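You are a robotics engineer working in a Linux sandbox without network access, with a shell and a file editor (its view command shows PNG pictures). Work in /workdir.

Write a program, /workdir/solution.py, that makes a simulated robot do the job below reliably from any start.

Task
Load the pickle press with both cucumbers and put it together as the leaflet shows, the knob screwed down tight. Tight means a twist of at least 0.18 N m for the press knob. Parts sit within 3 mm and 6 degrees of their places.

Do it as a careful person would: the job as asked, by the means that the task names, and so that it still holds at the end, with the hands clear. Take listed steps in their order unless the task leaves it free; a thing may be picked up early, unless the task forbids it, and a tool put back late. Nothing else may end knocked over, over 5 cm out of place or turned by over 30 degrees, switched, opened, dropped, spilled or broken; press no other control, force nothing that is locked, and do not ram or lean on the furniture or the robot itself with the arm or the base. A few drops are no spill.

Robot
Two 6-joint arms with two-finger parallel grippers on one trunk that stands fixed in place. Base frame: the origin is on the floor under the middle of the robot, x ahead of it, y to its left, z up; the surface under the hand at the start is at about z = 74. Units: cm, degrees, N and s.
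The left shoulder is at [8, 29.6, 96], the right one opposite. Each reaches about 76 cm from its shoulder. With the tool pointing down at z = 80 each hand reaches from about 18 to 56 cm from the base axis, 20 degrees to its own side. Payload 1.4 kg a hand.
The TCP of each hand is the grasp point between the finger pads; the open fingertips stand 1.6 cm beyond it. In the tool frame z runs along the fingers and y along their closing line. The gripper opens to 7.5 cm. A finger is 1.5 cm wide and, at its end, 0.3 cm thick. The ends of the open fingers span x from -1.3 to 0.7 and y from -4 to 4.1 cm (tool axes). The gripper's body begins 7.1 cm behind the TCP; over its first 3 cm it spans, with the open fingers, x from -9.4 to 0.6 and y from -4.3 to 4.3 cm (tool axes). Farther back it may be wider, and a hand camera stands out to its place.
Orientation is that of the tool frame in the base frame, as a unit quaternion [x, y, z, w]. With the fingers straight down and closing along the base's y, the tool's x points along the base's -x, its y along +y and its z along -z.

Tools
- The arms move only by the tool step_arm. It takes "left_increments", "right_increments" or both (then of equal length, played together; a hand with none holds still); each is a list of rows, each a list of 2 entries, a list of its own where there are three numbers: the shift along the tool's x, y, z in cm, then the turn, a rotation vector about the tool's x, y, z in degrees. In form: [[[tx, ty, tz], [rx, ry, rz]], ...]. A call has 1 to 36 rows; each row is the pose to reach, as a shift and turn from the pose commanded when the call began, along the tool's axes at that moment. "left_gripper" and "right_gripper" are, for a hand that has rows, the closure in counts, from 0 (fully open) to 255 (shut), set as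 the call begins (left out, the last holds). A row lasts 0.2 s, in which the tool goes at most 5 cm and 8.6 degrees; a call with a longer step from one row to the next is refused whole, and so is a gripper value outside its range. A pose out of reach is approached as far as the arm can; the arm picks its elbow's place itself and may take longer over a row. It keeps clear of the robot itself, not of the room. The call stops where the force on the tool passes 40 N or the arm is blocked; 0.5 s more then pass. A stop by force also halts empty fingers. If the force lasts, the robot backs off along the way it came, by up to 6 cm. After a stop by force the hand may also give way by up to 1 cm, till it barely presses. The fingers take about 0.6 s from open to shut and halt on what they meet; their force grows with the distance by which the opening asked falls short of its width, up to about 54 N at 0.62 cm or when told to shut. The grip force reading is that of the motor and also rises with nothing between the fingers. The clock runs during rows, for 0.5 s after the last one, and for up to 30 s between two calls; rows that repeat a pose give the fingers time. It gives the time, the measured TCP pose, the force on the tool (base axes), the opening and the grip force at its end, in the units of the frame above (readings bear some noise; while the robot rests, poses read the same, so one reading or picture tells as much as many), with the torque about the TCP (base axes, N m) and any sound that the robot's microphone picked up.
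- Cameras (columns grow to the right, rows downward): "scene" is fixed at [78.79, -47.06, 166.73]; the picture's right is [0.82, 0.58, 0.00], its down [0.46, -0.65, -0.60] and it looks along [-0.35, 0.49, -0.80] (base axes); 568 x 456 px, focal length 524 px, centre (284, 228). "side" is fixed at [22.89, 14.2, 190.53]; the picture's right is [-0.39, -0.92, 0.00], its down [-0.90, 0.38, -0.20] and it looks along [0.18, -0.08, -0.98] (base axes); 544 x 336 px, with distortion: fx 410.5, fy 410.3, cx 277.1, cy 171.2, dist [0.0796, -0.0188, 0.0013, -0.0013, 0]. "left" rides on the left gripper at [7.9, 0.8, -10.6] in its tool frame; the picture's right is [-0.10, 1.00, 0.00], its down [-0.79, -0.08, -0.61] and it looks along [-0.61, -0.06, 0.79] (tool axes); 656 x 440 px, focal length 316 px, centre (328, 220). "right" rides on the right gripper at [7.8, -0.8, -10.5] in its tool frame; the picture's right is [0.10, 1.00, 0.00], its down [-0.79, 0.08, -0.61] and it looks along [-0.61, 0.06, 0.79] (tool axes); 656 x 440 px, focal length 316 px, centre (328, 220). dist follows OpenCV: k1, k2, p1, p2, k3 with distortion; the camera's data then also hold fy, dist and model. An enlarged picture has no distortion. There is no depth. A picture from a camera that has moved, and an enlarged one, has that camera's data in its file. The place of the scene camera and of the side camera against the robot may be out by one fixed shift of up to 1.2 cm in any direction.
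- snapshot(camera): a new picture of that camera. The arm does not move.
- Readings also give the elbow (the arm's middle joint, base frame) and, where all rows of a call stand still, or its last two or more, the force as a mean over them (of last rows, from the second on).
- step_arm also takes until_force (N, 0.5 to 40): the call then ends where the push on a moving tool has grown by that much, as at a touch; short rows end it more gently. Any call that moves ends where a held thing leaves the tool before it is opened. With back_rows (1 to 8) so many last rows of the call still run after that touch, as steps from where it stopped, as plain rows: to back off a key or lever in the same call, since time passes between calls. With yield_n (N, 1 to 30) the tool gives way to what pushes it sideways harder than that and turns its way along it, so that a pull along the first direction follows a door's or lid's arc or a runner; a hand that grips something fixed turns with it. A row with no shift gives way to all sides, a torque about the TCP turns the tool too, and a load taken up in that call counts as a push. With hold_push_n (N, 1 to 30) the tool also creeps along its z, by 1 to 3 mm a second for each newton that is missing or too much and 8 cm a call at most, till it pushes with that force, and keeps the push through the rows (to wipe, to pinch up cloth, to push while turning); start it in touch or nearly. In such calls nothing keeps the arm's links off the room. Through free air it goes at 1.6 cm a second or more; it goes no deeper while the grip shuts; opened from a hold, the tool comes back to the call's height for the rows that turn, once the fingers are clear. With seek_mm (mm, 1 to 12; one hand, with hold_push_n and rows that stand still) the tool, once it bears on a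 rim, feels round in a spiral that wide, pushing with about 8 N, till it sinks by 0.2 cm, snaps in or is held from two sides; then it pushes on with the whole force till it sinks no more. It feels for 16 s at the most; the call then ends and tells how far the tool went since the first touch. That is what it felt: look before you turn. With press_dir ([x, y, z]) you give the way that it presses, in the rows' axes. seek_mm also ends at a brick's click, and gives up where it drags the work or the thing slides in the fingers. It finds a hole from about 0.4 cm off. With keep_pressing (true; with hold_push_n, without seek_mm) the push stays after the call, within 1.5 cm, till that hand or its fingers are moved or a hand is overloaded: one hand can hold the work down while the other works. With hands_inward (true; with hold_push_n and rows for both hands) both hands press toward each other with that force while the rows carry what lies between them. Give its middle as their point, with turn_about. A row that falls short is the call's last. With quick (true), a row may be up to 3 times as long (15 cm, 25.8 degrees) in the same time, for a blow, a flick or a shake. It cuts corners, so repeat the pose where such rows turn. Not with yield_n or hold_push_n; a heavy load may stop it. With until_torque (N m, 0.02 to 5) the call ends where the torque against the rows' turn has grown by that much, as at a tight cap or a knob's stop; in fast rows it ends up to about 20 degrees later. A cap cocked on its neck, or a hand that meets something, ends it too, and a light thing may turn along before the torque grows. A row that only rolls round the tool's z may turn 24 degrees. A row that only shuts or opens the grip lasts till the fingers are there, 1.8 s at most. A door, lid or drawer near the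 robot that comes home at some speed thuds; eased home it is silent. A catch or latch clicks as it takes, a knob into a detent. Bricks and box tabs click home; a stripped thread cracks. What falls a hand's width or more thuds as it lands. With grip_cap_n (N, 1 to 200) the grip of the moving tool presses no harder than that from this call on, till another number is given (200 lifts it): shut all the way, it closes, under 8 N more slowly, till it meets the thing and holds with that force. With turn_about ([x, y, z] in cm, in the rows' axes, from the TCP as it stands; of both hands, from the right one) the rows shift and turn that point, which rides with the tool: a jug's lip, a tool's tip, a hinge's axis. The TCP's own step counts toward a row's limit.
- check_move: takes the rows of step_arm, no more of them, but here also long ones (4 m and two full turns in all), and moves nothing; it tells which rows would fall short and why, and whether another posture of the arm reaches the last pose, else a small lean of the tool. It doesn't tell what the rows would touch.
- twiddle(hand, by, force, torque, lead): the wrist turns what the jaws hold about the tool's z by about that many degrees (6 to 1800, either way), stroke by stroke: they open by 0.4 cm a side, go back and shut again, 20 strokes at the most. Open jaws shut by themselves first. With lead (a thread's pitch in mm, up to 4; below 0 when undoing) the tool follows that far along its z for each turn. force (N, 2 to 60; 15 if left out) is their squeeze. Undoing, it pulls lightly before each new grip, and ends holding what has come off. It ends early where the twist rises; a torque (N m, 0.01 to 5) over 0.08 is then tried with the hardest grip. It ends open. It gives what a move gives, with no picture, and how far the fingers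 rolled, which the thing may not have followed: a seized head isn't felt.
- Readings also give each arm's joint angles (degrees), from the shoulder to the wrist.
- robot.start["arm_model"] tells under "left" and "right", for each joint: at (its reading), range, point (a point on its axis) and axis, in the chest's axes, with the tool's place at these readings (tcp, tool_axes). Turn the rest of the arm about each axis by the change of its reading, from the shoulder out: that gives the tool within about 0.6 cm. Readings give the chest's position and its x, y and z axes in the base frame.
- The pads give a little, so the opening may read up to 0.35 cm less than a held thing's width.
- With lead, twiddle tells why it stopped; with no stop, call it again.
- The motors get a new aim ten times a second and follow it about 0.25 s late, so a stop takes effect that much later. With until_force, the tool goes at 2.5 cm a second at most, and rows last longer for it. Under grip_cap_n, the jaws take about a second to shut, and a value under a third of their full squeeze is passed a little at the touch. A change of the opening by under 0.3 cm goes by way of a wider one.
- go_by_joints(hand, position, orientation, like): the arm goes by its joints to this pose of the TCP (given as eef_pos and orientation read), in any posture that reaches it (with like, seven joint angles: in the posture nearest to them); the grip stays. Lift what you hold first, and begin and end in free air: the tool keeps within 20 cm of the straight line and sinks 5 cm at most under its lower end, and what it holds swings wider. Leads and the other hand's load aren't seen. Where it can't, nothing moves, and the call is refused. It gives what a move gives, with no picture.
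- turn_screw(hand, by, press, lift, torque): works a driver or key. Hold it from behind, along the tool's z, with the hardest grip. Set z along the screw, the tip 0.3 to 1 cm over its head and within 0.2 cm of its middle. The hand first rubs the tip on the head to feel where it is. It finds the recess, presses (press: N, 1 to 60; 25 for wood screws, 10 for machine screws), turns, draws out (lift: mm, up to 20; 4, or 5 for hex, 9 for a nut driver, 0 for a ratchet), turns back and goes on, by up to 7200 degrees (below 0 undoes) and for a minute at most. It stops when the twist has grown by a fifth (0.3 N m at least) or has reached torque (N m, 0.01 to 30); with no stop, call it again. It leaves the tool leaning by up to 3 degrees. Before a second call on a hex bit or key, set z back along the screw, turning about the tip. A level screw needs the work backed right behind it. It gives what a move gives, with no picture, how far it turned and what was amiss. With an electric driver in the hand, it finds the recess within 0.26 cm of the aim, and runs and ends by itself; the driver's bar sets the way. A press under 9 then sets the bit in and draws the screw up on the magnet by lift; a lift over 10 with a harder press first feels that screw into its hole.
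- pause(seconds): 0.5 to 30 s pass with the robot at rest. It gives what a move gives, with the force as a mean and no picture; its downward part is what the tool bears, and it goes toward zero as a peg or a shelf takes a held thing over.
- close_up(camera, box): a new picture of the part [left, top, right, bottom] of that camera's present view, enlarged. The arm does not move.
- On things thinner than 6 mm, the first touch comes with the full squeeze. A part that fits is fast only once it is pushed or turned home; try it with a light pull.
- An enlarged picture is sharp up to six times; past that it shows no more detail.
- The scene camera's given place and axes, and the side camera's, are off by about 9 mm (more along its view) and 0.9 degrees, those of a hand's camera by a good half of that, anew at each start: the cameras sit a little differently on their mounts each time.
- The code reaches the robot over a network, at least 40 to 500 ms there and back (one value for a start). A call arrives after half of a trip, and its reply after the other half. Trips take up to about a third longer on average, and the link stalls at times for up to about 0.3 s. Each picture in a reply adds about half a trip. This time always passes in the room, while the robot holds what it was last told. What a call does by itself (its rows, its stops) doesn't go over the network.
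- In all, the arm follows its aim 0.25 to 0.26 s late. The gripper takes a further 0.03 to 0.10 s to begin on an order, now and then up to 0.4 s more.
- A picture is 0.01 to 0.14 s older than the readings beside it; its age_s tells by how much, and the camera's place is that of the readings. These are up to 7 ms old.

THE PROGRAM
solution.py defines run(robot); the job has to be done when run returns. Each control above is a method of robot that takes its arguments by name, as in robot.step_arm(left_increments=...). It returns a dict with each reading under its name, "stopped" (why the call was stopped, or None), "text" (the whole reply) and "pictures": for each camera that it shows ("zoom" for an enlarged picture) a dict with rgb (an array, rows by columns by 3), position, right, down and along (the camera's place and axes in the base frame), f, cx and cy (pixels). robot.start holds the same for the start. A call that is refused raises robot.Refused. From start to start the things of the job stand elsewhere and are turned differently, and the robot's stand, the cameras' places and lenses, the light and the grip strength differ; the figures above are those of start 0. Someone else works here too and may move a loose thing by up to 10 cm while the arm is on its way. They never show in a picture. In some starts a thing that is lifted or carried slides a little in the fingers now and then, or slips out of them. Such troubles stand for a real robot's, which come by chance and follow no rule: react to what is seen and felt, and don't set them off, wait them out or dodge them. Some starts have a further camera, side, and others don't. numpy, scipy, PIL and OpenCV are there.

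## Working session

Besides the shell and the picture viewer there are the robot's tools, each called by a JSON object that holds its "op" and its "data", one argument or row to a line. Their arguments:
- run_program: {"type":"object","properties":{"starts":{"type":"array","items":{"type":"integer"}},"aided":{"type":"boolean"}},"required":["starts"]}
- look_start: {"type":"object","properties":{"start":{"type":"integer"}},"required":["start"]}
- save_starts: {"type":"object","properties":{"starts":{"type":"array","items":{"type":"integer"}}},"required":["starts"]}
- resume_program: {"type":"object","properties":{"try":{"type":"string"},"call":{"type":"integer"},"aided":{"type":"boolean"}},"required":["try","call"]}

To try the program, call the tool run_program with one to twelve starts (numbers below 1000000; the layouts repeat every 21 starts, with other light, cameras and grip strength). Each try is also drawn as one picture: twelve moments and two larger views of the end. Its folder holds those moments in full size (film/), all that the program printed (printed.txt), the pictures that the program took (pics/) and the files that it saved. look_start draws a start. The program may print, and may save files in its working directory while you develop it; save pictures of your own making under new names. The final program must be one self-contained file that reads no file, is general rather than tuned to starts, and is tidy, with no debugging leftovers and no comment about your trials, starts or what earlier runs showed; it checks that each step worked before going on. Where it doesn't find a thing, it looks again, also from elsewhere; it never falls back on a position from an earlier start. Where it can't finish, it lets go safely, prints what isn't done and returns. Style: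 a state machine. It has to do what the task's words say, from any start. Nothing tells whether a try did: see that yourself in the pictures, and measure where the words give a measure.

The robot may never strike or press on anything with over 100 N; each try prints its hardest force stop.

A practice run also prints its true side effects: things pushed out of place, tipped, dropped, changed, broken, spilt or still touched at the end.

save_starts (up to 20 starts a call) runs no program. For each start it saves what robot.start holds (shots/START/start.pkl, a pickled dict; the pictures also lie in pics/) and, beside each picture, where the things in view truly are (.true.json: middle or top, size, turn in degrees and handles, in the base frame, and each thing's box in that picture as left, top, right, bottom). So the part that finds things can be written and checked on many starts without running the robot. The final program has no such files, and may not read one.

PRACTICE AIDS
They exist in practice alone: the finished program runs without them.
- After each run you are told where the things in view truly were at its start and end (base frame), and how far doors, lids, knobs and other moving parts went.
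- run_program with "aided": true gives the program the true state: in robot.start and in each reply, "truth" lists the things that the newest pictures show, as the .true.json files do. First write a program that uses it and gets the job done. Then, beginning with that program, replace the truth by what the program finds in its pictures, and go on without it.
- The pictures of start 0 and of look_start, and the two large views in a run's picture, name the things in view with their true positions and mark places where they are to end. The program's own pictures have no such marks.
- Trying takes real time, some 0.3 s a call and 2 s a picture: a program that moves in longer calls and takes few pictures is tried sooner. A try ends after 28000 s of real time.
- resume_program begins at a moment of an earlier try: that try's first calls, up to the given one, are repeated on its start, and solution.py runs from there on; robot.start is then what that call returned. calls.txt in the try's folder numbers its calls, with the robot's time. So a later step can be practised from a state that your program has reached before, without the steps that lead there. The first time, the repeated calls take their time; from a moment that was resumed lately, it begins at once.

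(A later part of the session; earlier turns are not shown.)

View /workdir/tmp/m.png

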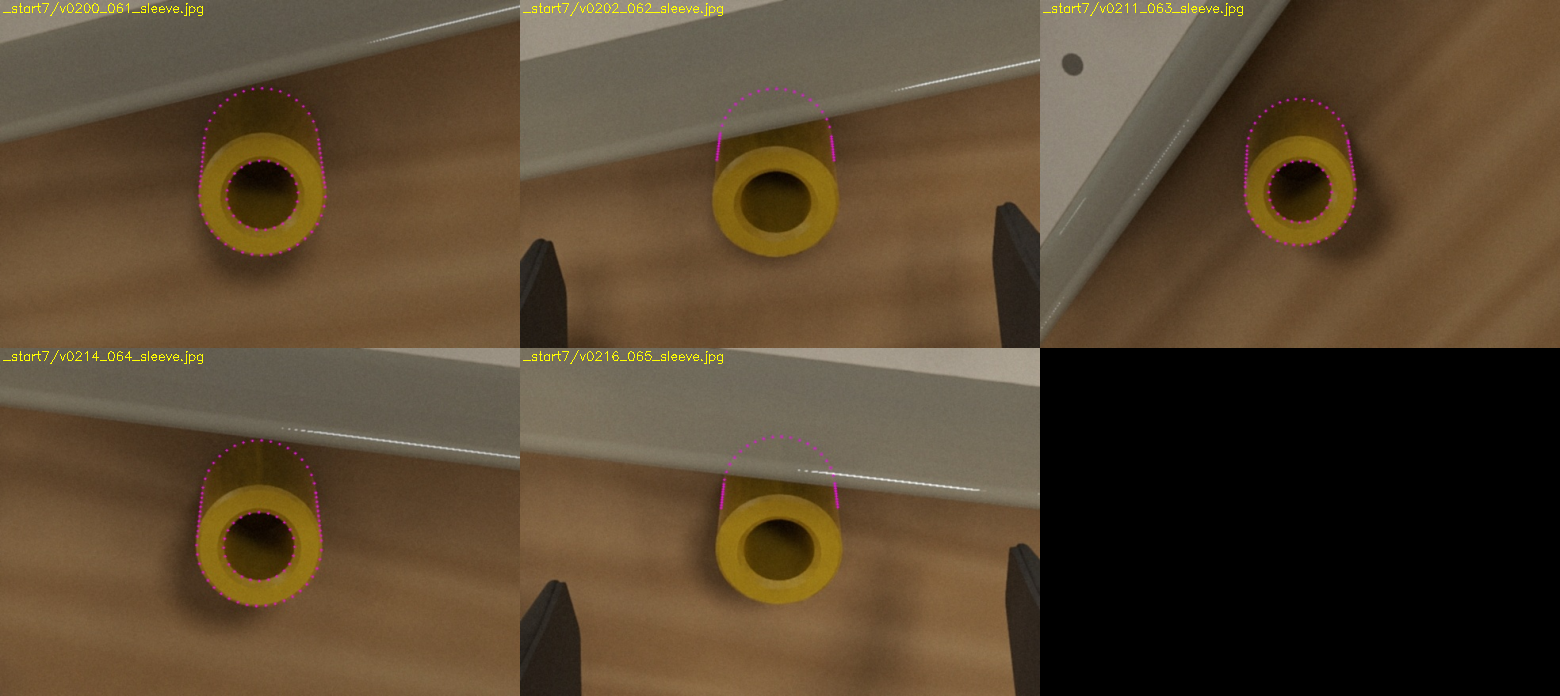

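```bash
cd /workdir && ls && wc -l src/* dev/* && cat build.sh resume.sh sum.sh dev/ed.py
```

```text
__pycache__
build.sh
dev
last.sh
mont.py
pics
py
resume.sh
runs
shots
solution.py
src
start0
sum.sh
tmp
    93 src/a_base.py
    76 src/b_view.py
   173 src/c_models.py
   140 src/d_fit.py
   364 src/e_arm.py
    56 src/f_calib.py
   146 src/g_parts.py
   217 src/h_eyes.py
   165 src/i_plan.py
    63 src/j_moves.py
   600 src/k_job.py
    50 dev/an0.py
    24 dev/col.py
    24 dev/cuk.py
    74 dev/debug.py
    19 dev/e1.py
    45 dev/e2.py
    24 dev/e3.py
    10 dev/ed.py
    25 dev/fit1.py
    39 dev/fit2.py
    38 dev/fit3.py
    49 dev/fit4.py
     5 dev/g1.py
    76 dev/kin0.py
    17 dev/lay.py
    40 dev/lib.py
    27 dev/mkset.py
    25 dev/pl.py
     5 dev/setd.py
    16 dev/srch.py
    18 dev/srch2.py
    28 dev/t1.py
    14 dev/t2.py
    20 dev/t3.py
    21 dev/t4.py
    22 dev/t5.py
    22 dev/t6.py
     9 dev/t7.py
     9 dev/tray.py
    16 dev/tubeval.py
    18 dev/tubshow.py
  2922 total
#!/bin/bash
# usage: build.sh [test file]
cd /workdir; cat src/[a-y]_*.py dev/debug.py "$@" > solution.py; python3 -m py_compile solution.py && wc -l solution.py
#!/bin/bash
# usage: resume.sh state.pkl [test file defining test(job, name)]
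cd /workdir; ./build.sh $2 >/dev/null
python3 - "$1" "$2" >> solution.py <<'F'
import sys,zlib,base64
print("BLOB=%r"%base64.b64encode(zlib.compress(open(sys.argv[1],'rb').read())))
print("def run(robot):\n    job,name=load_state(robot,BLOB)\n    "+("test(job,name)" if sys.argv[2] else "job.run(getattr(job,name))"))
F
python3 -m py_compile solution.py; ls -la solution.py
#!/bin/bash
# usage: sum.sh runprefix
for d in /workdir/runs/$1*; do echo "== $(basename $d)"; grep -E "TROUBLE|STOP|CHECK.*False|SOUND|FINAL|LOOK AGAIN|lowered 0\.[0-9]|SLID" $d/notes.txt | sed -E "s/ l0.0//g; s/ +/ /g" | cut -c1-${2:-230}; done
def sub(p,*pairs):
    p='/workdir/src/'+p+'.py' if '/' not in p else p
    s=open(p).read()
    for a,b in pairs:
        assert a in s,(p,a)
        s=s.replace(a,b)
    open(p,'w').write(s)
def cut(p,a,b,new):
    p='/workdir/src/'+p+'.py' if '/' not in p else p
    s=open(p).read(); i=s.index(a); j=s.index(b,i) if b else len(s); open(p,'w').write(s[:i]+new+s[j:])
```

```bash
cd /workdir && cat src/k_job.py
```

```text
# ---------------------------------------------------------------- the job

SURVEY_POSES = [((28, 20, 102), -25, 14), ((32, 16, 99), -70, 8), ((30, 36, 102), 12, 12)]
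FURTHER_POSES = [((42, 42, 100), 20, 22), ((44, 22, 100), -10, 22), ((38, 6, 100), -40, 18), ((22, 28, 96), 0, 0)]
POST_TOP = 10.0
THREAD_TOP = 9.6
STROKE = 95.0
UPRIGHT_REACH = 42.0
TIGHT_TWIST = 0.28
MOST_STEPS = 300
MOST_TROUBLES = 8
MOST_MISFITS = 4


class Job:
    """The state machine.  Each state is a method that does one step, checks it and returns the next state."""

    def __init__(self, robot):
        self.link = Link(robot)
        self.arms = list(self.link.arms.values())
        self.eyes = Eyes(self.link)
        self.parts = make_parts()
        self.tub, self.knob = self.parts[0], self.parts[-1]
        self.wanted, self.bare = self.parts, None
        self.arm = self.part = self.held = self.pick_pose = self.spot = self.turn = None
        self.tub_known = False
        self.knob_gaps, self.twists = [], []
        self.tight = False
        self.troubles = self.hold_troubles = 0

    def run(self, state=None):
        state = state or self.survey
        for _ in range(MOST_STEPS):
            if state is None or self.troubles > MOST_TROUBLES:
                break
            note("STATE", state.__name__, self.part and self.part.name, self.arm and self.arm.side)
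            keep_state(self, state)
            try:
                state = state()
            except Trouble as trouble:
                note("TROUBLE", trouble)
                print("trouble:", trouble)
                self.troubles += 1
                state = self.recover
        self.withdraw()
        self.report()

    def other(self, arm):
        return self.arms[arm is self.arms[0]]

    def obstacles(self, part):
        """Points of all that the hand must keep off while it handles this part."""
        return np.vstack([self.tub.rim()] + ([] if part is self.tub or part.on_post else [self.tub.post()])
                         + [other.points() for other in self.parts[1:] if other is not part and not other.fitted])

    def look_alikes(self, part):
        return [other.frame for other in self.parts if other.foot and part.foot and other is not part]

    # -- finding things

    def survey(self):
        """Look the table over, from further stations if need be, till the arms are calibrated and all is found."""
        eyes, first = self.eyes, self.bare is None
        fixed = {camera: picture for camera, picture in self.link.start["pictures"].items()
                 if camera not in self.link.arms}
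        views = [] if self.troubles else [eyes.view_of(*entry) for entry in fixed.items()]
        for stations in (SURVEY_POSES, FURTHER_POSES):
            for arm in self.arms:
                park(self.other(arm))
                for station in stations:
                    travel(arm, own_side(arm, *station))
                    views.append(eyes.survey(arm, self.parts) if first else eyes.snapshot(arm.side))
            if self.troubles or stations is FURTHER_POSES:
                park(self.arms[-1])
                views += [eyes.snapshot(camera) for camera in fixed]
            for view in views:
                eyes.refresh(view)
                if first and not view.posture:
                    eyes.align(view, self.parts)
            missing = [part for part in self.wanted if not self.locate(part, views)]
            if not missing and (stations is FURTHER_POSES or min(map(eyes.calibration.count, self.arms)) > 2):
                if first:
                    self.bare = bare_table(views) | footprint(self.tub, self.tub.frame, 1.2)
                return self.choose_step
        raise Trouble(f"the {missing[0].name} was not found")

    def locate(self, part, views):
        """Put the part at the place where the views show it best; tells whether they do."""
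        taken = [frame for frame in self.look_alikes(part) if frame is not None]
        places = [p for p in likely_places(views, part) if all(norm((p - t)[:2, 3]) > 2.5 for t in taken)]
        if places:
            part.frame = min(places, key=lambda place: sum(norm((place - old)[:2, 3]) < 2.5 for old in part.refuted))
        return bool(places)

    def offset(self, part):
        """The step from the part's seat to the part, in the tub's axes."""
        step = difference(inv(self.tub.frame) @ part.frame, part.seat)
        step[5] = wrap(step[5], 180) if part.period == 180 else 0.0
        return step

    def settle(self, part):
        """Work out what the part rests on.  That also gives a cucumber's height, which shows badly in pictures."""
        if part is self.tub:
            part.grip_height = 9.5 if "sleeve" in part.contents else 7.6
            return
        step = self.offset(part)
        part.in_tub = np.all(np.abs(part.seat[:2, 3] + step[:2]) < self.tub.half_size)
        part.on_post = not part.foot and norm(step[:2]) < 1.2
        part.at_seat = norm(step[:2]) < 1.6 and abs(step[5]) < 15
        if part.foot:
            on_table = part.handled and not part.in_tub and self.bare[footprint(part, part.frame)].mean() > 0.7
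            part.frame[2, 3] = TABLE_Z + part.foot + (0 if on_table else TRAY_FLOOR)

    def choose_step(self):
        tub, self.spot = self.tub, None
        waiting = [part for part in self.parts[1:] if not part.fitted and part.misfits < MOST_MISFITS]
        if not waiting:
            return None
        reach = min(arm.reach_to(tub.frame[:3, 3]) for arm in self.arms)
        if reach > UPRIGHT_REACH + (1.0 if tub.contents else 0.0) and "knob" not in tub.contents:
            self.part, self.tub_known = tub, False
            return self.approach
        if not self.tub_known:
            self.part = tub
            return self.study_tub
        self.part = waiting[0]
        return self.approach

    def study_tub(self):
        """Look at the tub from all sides with both hands, which calibrates the arms where it matters."""
        sightings = 0
        for self.arm in self.arms[::-1]:
            park(self.other(self.arm))
            for distance, swing, tilt in ((30, 0, 0), (27, 50, 15), (32, 0, 35), (27, -50, 15)):
                look_at(self.arm, apply(self.tub.frame, 4 * UP), distance, swing, tilt)
                sightings += self.eyes.sight(self.arm, self.tub, study=True)
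        if sightings < 5:
            raise Trouble("the tub is not where it was")
        note("errors", *[arm.errors.round(2) for arm in self.arms])
        self.tub_known = True
        return self.choose_step

    # -- fetching a part

    def tub_spots(self):
        """Free places for the tub where a hand can stand upright over it, the handiest first."""
        reach = np.array([np.linalg.norm(MAP_CELLS - arm.chain.base[:2], axis=2) for arm in self.arms])
        base = (np.where(reach.min(axis=0) < UPRIGHT_REACH - 1.5, 0, np.inf)
                + 0.12 * np.maximum(reach - UPRIGHT_REACH + 2, 0).sum(axis=0)
                + 0.2 * np.maximum(30 - reach.min(axis=0), 0)
                + 0.02 * np.linalg.norm(MAP_CELLS - self.tub.frame[:2, 3], axis=2))
        spots = []
        for turn in (0, -20, 20, -45, 45, -70, 70, 90):
            gaps = free_spots(self.bare, self.parts, self.tub, turn)
            costs = base + np.where(gaps > 0, 0.5 * np.maximum(2.5 - gaps, 0) ** 2, np.inf) + abs(turn) / 40
            cell = np.unravel_index(costs.argmin(), costs.shape)
            if costs[cell] < np.inf:
                spots.append((costs[cell], pose([*MAP_CELLS[cell], TABLE_Z], rot_z(yaw_of(self.tub.frame) + turn))))
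        return [frame for _, frame in sorted(spots, key=lambda spot: spot[0])]

    def staging_spots(self, part):
        """Free places from which the hand nearest to the tub can take the part over."""
        taker = min(self.arms, key=lambda arm: arm.reach_to(self.tub.frame[:3, 3]) + 3 * arm.sign)
        if taker.reach_to(self.tub.frame[:3, 3]) > UPRIGHT_REACH:
            taker = self.other(taker)
        giver = min(self.arms, key=lambda arm: arm.reach_to(part.frame[:3, 3]))
        take, give = (np.linalg.norm(MAP_CELLS - arm.chain.base[:2], axis=2) for arm in (taker, giver))
        gaps = free_spots(self.bare, self.parts, part)
        costs = (np.where((gaps > 0.5) & (take < UPRIGHT_REACH + 1) & (take > 22) & (give > 22), 0, np.inf)
                 + 0.2 * np.maximum(3 - gaps, 0) ** 2 + 0.1 * np.maximum(give - 44, 0) + 0.03 * np.abs(take - 36)
                 + sum(0.5 * footprint(self.tub, self.tub.frame, margin) for margin in (4, 6, 8, 10))
                 + 5 * footprint(part, part.frame, 3))
        spots = []
        while len(spots) < 6 and costs.min() < np.inf:
            place = MAP_CELLS[np.unravel_index(costs.argmin(), costs.shape)]
            spots.append(pose([*place, TABLE_Z + part.foot], part.frame[:3, :3]))
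            costs[np.linalg.norm(MAP_CELLS - place, axis=2) < 5] = np.inf
        return spots

    def plan(self):
        """Choose the arm and the hold, and a place to set the part down if it cannot go straight to the press."""
        part = self.part
        obstacles = self.obstacles(part)
        options, direct = pick_options(self.arms, part, obstacles), None
        if part is not self.tub:
            most_tilt = dict(knob=0, sleeve=30).get(part.name, 40)
            cost, arm, held = plan_carry(options, part, self.tub.frame @ part.seat, obstacles, most_tilt)
            direct = (arm, held, None) if cost < np.inf else None
            if direct and (cost < 6 or part.at_seat or part.staged > 1):
                return direct
        spots = self.tub_spots() if part is self.tub else [] if part.at_seat else self.staging_spots(part)
        for spot in spots:
            cost, arm, held = plan_carry(options, part, spot, obstacles)
            if cost < np.inf:
                return arm, held, spot
        if direct:
            return direct
        raise Trouble(f"no hand can get at the {part.name}")

    def approach(self):
        """Bring the open fingers just short of the part, looking twice on the way."""
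        part = self.part
        self.settle(part)
        self.arm, self.held, self.spot = self.plan()
        arm, planned = self.arm, part.frame
        note("  plan", arm.side, "tilt", round(tilt_of(self.held)), self.held[:3, 3].round(1), self.spot is not None and fs(self.spot))
        park(self.other(arm))
        arm.set_opening(FULL_OPENING, rows=1)
        for back, allowed in ((LOOK_BACK, 2.0), (4.5 if part is self.tub else 3.2, 0.8)):
            tool = backed(part.frame @ inv(self.held), back)
            if clearance(tool, FULL_OPENING, self.obstacles(part)) < 0.8:
                arm.set_opening(wide_opening(part))
            arm.follow(route(arm, tool) if back == LOOK_BACK else arm.line_path(arm.frame, tool, 6.0))
            if not self.eyes.sight(arm, part, others=self.look_alikes(part)):
                raise Trouble(f"the {part.name} is not where it was")
            if not part.period:
                part.frame[:3, :3] = planned[:3, :3]
            step = difference(part.frame, planned)
            if norm(step[:2]) > allowed or abs(step[5]) > 10:
                return self.choose_step
            self.settle(part)
            planned = part.frame
        return self.grasp

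    def grasp(self):
        """Close the fingers on the part; aim anew if they miss, and higher if they close on something beside it."""
        arm, part = self.arm, self.part
        tool = aim = part.frame @ inv(self.held)
        for attempt in range(3):
            arm.set_opening(wide_opening(part))
            if attempt:
                arm.line_to(backed(aim, 3.2), free=False)
            arm.home_in(backed(aim, 3.2), aim)
            miss = apply(arm.frame, PAD) - apply(tool, PAD)
            note("  grasp miss", miss.round(2))
            if norm(miss) > 0.4 + 0.15 * attempt:
                aim = shifted(aim, -0.25 * unit(miss))
                continue
            arm.squeeze(part.force)
            note("  gripped", arm.opening, DEV["reply"][arm.side + "_grip_force"])
            if arm.opening < part.width - 0.5:
                break
            if arm.opening < part.width + 0.45:
                return self.lift
            tool, aim = shifted(tool, 0.25 * UP), shifted(aim, 0.25 * UP)
        raise Trouble(f"the fingers did not close on the {part.name}")

    def lift(self):
        """Take the part up; one that only needs setting right stays where it is."""
        arm, part = self.arm, self.part
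        part.mark, part.handled = None, True
        arm.holding, self.hold_troubles, self.pick_pose = True, 0, arm.frame
        self.held = inv(arm.frame) @ part.frame
        if part.foot:
            across = self.held[:3, 1] * np.sign(self.held[1, 1])
            self.held[:3, :3] = rot(np.degrees(np.cross(across, [0, 1, 0]))) @ self.held[:3, :3]
        self.held[1, 3] = 0.0
        if part.at_seat:
            self.feel_hold(close=True)
            self.turn = pose(rotation=rot_z(yaw_of(inv(self.tub.frame) @ part.frame) - self.offset(part)[5]))
            return self.bed if part.foot else self.regrip if part is self.knob else self.lower
        rise(arm)
        self.tub.contents.pop(part.name, None)
        self.feel_hold()
        return self.deliver

    def deliver(self):
        if self.spot is not None:
            return self.set_down
        return self.load if self.part.foot else self.mount

    def feel_hold(self, close=False):
        """See how the part lies in the fingers; tells whether it has slid.

        Close to the tub, whose edges may mislead, only a marked slide counts.
        """
        part = self.part
        held = self.eyes.in_hand(self.arm, part, self.held)
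        if held is None:
            if close:
                return False
            raise Trouble(f"the {part.name} is not in the fingers as it should be")
        step = difference(held, self.held) / (1.6 if part.foot else 1)
        slid = norm(step[:3]) > 0.33 or (part.period == 180 and norm(step[3:]) > 1.6)
        if slid or not (part.foot or close):
            self.held = held
        if slid: note("  SLID", step.round(2))
        return slid

    def let_go(self, gap):
        arm, part = self.arm, self.part
        part.frame = levelled(arm.frame @ self.held)
        note("  before release", fs(arm.frame @ self.held), tr(part.name.split()[-1]), "tub", tr("tub"))
        arm.relax()
        arm.set_opening(part.width + 2 * gap, rows=4)
        note("  opened", rel(part.name.split()[-1]), "tub", tr("tub"))
        rise(arm)
        arm.set_opening(FULL_OPENING, rows=1)

    def set_down(self):
        """Stand the held part on a free place of the table."""
        arm, part = self.arm, self.part
        _, turn = best_placement(arm, part, self.held, self.spot, self.obstacles(part))
        if turn is None:
            raise Trouble(f"the {part.name} cannot be set down as it is held")
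        target = self.spot @ turn
        travel(arm, shifted(target @ inv(self.held), 2.0 * UP))
        self.feel_hold()
        arm.line_to(shifted(target @ inv(self.held), -0.3 * UP), 2.0, free=False)
        self.let_go(1.0)
        part.staged += 1
        return self.choose_step

    # -- building the press

    def sight_tub(self, arm, holder=None):
        """Find the tub with the arm's camera, past what the holder holds; tells whether it has moved."""
        before = self.tub.frame
        cover = holder and self.part.points(holder.frame @ self.held)
        self.tub_known = self.eyes.sight(arm, self.tub, cover)
        if not self.tub_known:
            raise Trouble("the tub is not where it was")
        step = difference(self.tub.frame, before)
        return norm(step[:2]) > 0.8 or abs(step[5]) > 4

    def choose_turn(self):
        """Choose which way round the held part goes onto its seat."""
        part = self.part
        _, self.turn = best_placement(self.arm, part, self.held, self.tub.frame @ part.seat, self.obstacles(part))
        if self.turn is None:
            raise Trouble(f"the {part.name} cannot go into the press as it is held")

    def tool_at(self, height, shift=(0, 0), turn=0.0):
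        """The tool pose that holds the part over its seat, that high above the tub's foot."""
        place = pose([*(self.part.seat[:2, 3] + shift), height], rot_z(turn))
        return self.tub.frame @ place @ self.turn @ inv(self.held)

    def height(self):
        """How high the held part is above the tub's foot."""
        return (inv(self.tub.frame) @ self.arm.frame @ self.held)[2, 3]

    def load(self):
        """Bring the held cucumber over its place, looking at the tub twice on the way down."""
        self.choose_turn()
        travel(self.arm, self.tool_at(POST_TOP + 2.2))
        if self.sight_tub(self.arm, self.arm):
            return self.load
        self.feel_hold()
        self.arm.line_to(self.tool_at(7.7), 6.0)
        self.feel_hold(close=True)
        return self.load if self.sight_tub(self.arm, self.arm) else self.bed

    def bed(self):
        """Lay the held cucumber down beside the post."""
        arm, bottom = self.arm, self.part.seat[2, 3]
        self.choose_turn()
        self.tub.mark = None
        if self.part.at_seat:
            arm.line_to(self.tool_at(bottom + 2.8), 3.0, free=False)
        arm.home_in(self.tool_at(max(self.height(), bottom + 2.8)), arm.poised(self.tool_at(bottom), 0.6))
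        arm.trim(self.tool_at(bottom), self.held[:3, 3], 0.07, 3)
        arm.dip(self.height() - bottom + 0.35)
        note("  down", fs(inv(self.tub.frame) @ arm.frame @ self.held), rel("cucumber"), tr("tub"))
        self.let_go(0.4)
        return self.check

    def mount(self):
        """Bring the held part's bore right over the post.  A wide part hides the tub, so the other hand looks."""
        arm, part, tub = self.arm, self.part, self.tub
        self.choose_turn()
        looker = self.other(arm) if part.half_size[1] > 5 else arm
        travel(arm, self.tool_at(POST_TOP + 4.0))
        self.feel_hold()
        before = tub.frame
        if looker is not arm:
            frame = arm.frame @ self.held
            look_at(looker, apply(tub.frame, 7 * UP), 32, wrap(40 * self.hold_troubles, 120), 35,
                    np.vstack(arm.bodies() + [part.points(frame)]), [(frame, part.half_size)])
        moved = self.sight_tub(looker, arm)
        note("  RELATIVE", part.name, "old", fs(inv(before) @ arm.frame @ self.held), "new", fs(inv(tub.frame) @ arm.frame @ self.held), rel(part.name))
        park(self.other(arm))
        if moved:
            return self.mount
        if looker is not arm:
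            tub.frame = nudged(before, difference(tub.frame, before) / 2)
        tub.mark = None
        arm.home_in(arm.frame, arm.poised(self.tool_at(part.entry), 0.8))
        if self.feel_hold(close=True):
            arm.line_to(arm.poised(self.tool_at(part.entry), 0.8), 1.5, free=False)
        arm.trim(self.tool_at(part.entry), self.held[:3, 3], 0.07, 4)
        note("  over post", fs(inv(tub.frame) @ arm.frame @ self.held), rel(part.name), tr("tub"))
        arm.dip(self.height() - part.entry + 0.3)
        note("  dipped", fs(inv(tub.frame) @ arm.frame @ self.held), rel(part.name), tr("tub"))
        return self.start_thread if part is self.knob else self.lower

    def work_down(self, goal, enough):
        """Slide the held part down the post till it is below enough, and wiggle it if it catches."""
        arm, part = self.arm, self.part
        for width in (0, 0.2, 0.35, 0.55):
            if self.feel_hold(close=True):
                arm.line_to(self.tool_at(self.height() + 0.3), 1.0, free=False)
            elif width:
                level = max(goal, self.height() - 1.0)
                wiggle = [self.tool_at(level, width * np.sin(phase / 2) * rot_z(115 * phase)[:2, 0],
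                                       8 * width * np.sin(phase)) for phase in np.linspace(0, 2 * np.pi, 25)]
                arm.follow([arm.joints_for(frame) for frame in wiggle], free=False)
            arm.line_to(self.tool_at(goal), 1.5, free=False)
            note("  lowered", width, fs(inv(self.tub.frame) @ arm.frame @ self.held), rel(part.name), tr("tub"))
            if self.height() < enough:
                return
        raise Trouble(f"the {part.name} does not go down the post")

    def lower(self):
        """Work the held part over the end of what it goes onto, and on down to its seat."""
        entry, bottom = self.part.entry, self.part.seat[2, 3]
        if self.height() > entry - 0.6:
            self.work_down(entry - 1.3, entry - 0.6)
        self.work_down(bottom - 0.5, bottom + 0.3)
        self.let_go(0.8)
        return self.check

    def check(self):
        """See whether the part just put in sits in its place; laying one cucumber may also have shifted the other."""
        arm, tub = self.arm, self.tub
        park(self.other(arm))
        tub.contents[self.part.name] = self.part
        look_at(arm, apply(tub.frame, 4 * UP), 26, wrap(40 * self.part.mishaps, 120))
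        self.sight_tub(arm)
        for part in [part for part in tub.contents.values() if part is self.part or part.foot and self.part.foot]:
            height = part.frame[2, 3] - tub.frame[2, 3] if part is self.knob else part.seat[2, 3]
            part.frame, part.fitted = tub.frame @ pose([*part.seat[:2, 3], height]), False
            if not self.eyes.sight(arm, part, others=self.look_alikes(part)):
                self.part = tub.contents.pop(part.name)
                raise Trouble(f"the {part.name} is not in its place")
            step = self.offset(part)
            if part.foot:
                part.fitted = norm(step[:2]) < 0.25 + 0.015 * part.misfits and abs(step[5]) < 5
            else:
                part.fitted = norm(step[:3]) < 0.4 and abs(step[5]) < 5 and (self.tight or part is not self.knob)
            part.misfits += not part.fitted
            note("  CHECK", part.name, part.fitted, step.round(2), rel(part.name.split()[-1]))
        return self.choose_step

    # -- screwing the knob down

    def start_thread(self):
        """Work the held knob down onto the thread and give it its first half turn."""
        self.work_down(THREAD_TOP - 0.6, THREAD_TOP + 0.25)
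        self.knob.frame = self.tub.frame @ pose(self.height() * UP)
        self.arm.holding = False
        self.turn_knob(-STROKE, 3.0)
        return self.regrip

    def roll(self):
        """How far the hand over the knob is turned back from pointing away from its arm."""
        return wrap(bearing(-self.arm.frame[:3, 0]) - bearing(self.knob.frame[:3, 3] - self.arm.chain.base))

    def turn_knob(self, roll, press=0.0, step=6.5, **options):
        """Roll the hand about the knob's axis, bearing down on it with the force press."""
        arm, now = self.arm, self.roll()
        axis = pose(self.knob.frame[:3, 3])
        start = arm.frame if press else self.over_knob(now)
        path = [arm.joints_for(axis @ pose(rotation=rot_z(turn)) @ inv(axis) @ start)
                for turn in np.linspace(0, roll - now, int(abs(roll - now) / step) + 2)[1:]]
        arm.follow(path, free=not press, push=[arm.bearing_down(joints, press) for joints in path], **options)

    def over_knob(self, roll):
        point = apply(self.knob.frame, self.knob.grip_height * UP)
        return pose(point, tool_axes(bearing(point - self.arm.chain.base) + roll, 0)) @ pose(-PAD)

    def sight_knob(self):
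        """Find the press and the knob on it; gives how far the knob is from its seat."""
        self.sight_tub(self.arm)
        if not self.eyes.sight(self.arm, self.knob):
            raise Trouble("the knob does not show on the post")
        return apply(inv(self.tub.frame), self.knob.frame[:3, 3]) - self.knob.seat[:3, 3]

    def regrip(self):
        """Open the fingers, turn the hand back, see how far the knob has come, and grip it again."""
        arm, gaps = self.arm, self.knob_gaps
        self.tub.contents["knob"], self.tight = self.knob, False
        arm.relax()
        arm.set_opening(FULL_OPENING)
        self.turn_knob(STROKE)
        gaps.append(self.sight_knob()[2])
        note("  knob", round(gaps[-1], 2), rel("knob"), tr("tub"))
        if len(gaps) > 5 and gaps[-6] - gaps[-1] < 0.12:
            gaps.clear()
            raise Trouble("the knob does not go down the thread")
        if norm(difference(self.over_knob(STROKE), arm.frame)[:3]) > 0.3:
            arm.line_to(self.over_knob(STROKE), 1.0)
        arm.squeeze(self.knob.force)
        note("  regripped", arm.opening, difference(self.over_knob(STROKE), arm.frame).round(2))
        if abs(arm.opening - self.knob.width) > 0.8:
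            raise Trouble("the fingers did not close on the knob")
        return self.tighten

    def tighten(self):
        """One stroke on the knob, bit by bit, till the twist stands well over that of the free thread.

        Near the end the hand bears down harder, so that the table keeps the tub from turning along.
        """
        near, extra = self.knob_gaps[-1] < 0.15, np.zeros(3)
        for roll in np.linspace(STROKE, -STROKE, 22 if near else 5)[1:]:
            press = (8.0 if near else 3.0) + 25 * max(extra[-1], 0)
            self.turn_knob(roll, press, 3.0 if near else 6.5)
            self.twists.append(self.arm.torque[2])
            extra = np.r_[extra[1:], self.twists[-1] - np.median(self.twists)]
            self.tight = extra[-1] > TIGHT_TWIST or extra.min() > 0.8 * TIGHT_TWIST
            if self.tight:
                note("  twists", np.array(self.twists[-(21 if near else 4):]), rel("knob"), tr("tub"))
                self.let_go(1.2)
                note("  FINAL", *[rel(n) for n in ("knob", "lid", "sleeve", "plate", "cucumber")])
                return self.check
        note("  twists", np.array(self.twists[-(21 if near else 4):]), rel("knob"), tr("tub"))
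        return self.regrip

    # -- after a trouble

    def recover(self):
        """Take the hand up and clear, then go on with what it still holds, or look for what was lost."""
        for arm in self.arms:
            if not arm.command_known:
                arm.regain_command()
        arm, part = self.arm, self.part
        if arm is None:
            return self.survey
        part.mishaps += 1
        arm.relax()
        if not arm.holding:
            self.draw_back()
            return self.look_again
        if part.at_seat:
            return self.put_back
        rise(arm)
        park(self.other(arm))
        self.hold_troubles += 1
        if self.hold_troubles > 2:
            return self.put_back
        self.feel_hold()
        return self.deliver

    def draw_back(self):
        """Take the empty hand away from whatever lies between its fingers."""
        arm = self.arm
        arm.set_opening(max(arm.opening, min(arm.opening + 1.2, wide_opening(self.part))))
        rise(arm)
        arm.set_opening(FULL_OPENING)

    def put_back(self):
        """Set the held part down where it was picked up, to begin afresh."""
        if not self.part.at_seat:
            travel(self.arm, shifted(self.pick_pose, 3.0 * UP))
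        self.arm.line_to(self.pick_pose, 2.0, free=False)
        frame = self.part.frame
        self.let_go(0.5 if self.part.in_tub else 1.0)
        self.part.frame = frame
        return self.look_again

    def look_again(self):
        """Look for the part where it was last seen; failing that, all over the table."""
        arm, part = self.arm, self.part
        note("LOOK AGAIN", part.name, tr(part.name.split()[-1]))
        part.mark = None
        park(self.other(arm))
        for distance, swing in ((28, 0), (36, 40)):
            look_at(arm, part.frame[:3, 3], distance, swing)
            if self.eyes.sight(arm, part, others=self.look_alikes(part)):
                self.settle(part)
                return self.check if part.at_seat and self.tub_known else self.choose_step
        part.refuted.append(part.frame)
        self.wanted = [part]
        return self.survey

    # -- the end

    def withdraw(self):
        """Put down whatever is still held, and take both hands away."""
        if self.arm and self.arm.holding:
            with suppress(Trouble):
                self.put_back()
        if self.arm and not self.arm.holding:
            with suppress(Trouble):
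                self.arm.relax()
                self.draw_back()
        for arm in self.arms:
            with suppress(Trouble):
                park(arm)

    def report(self):
        undone = [f"the {part.name} is not in its place" for part in self.parts[1:] if not part.fitted]
        if not self.tight:
            undone.append("the knob is not tight")
        print("not done: " + "; ".join(undone) if undone else "done: the press is loaded and screwed tight")


def run(robot):
    Job(robot).run()
```

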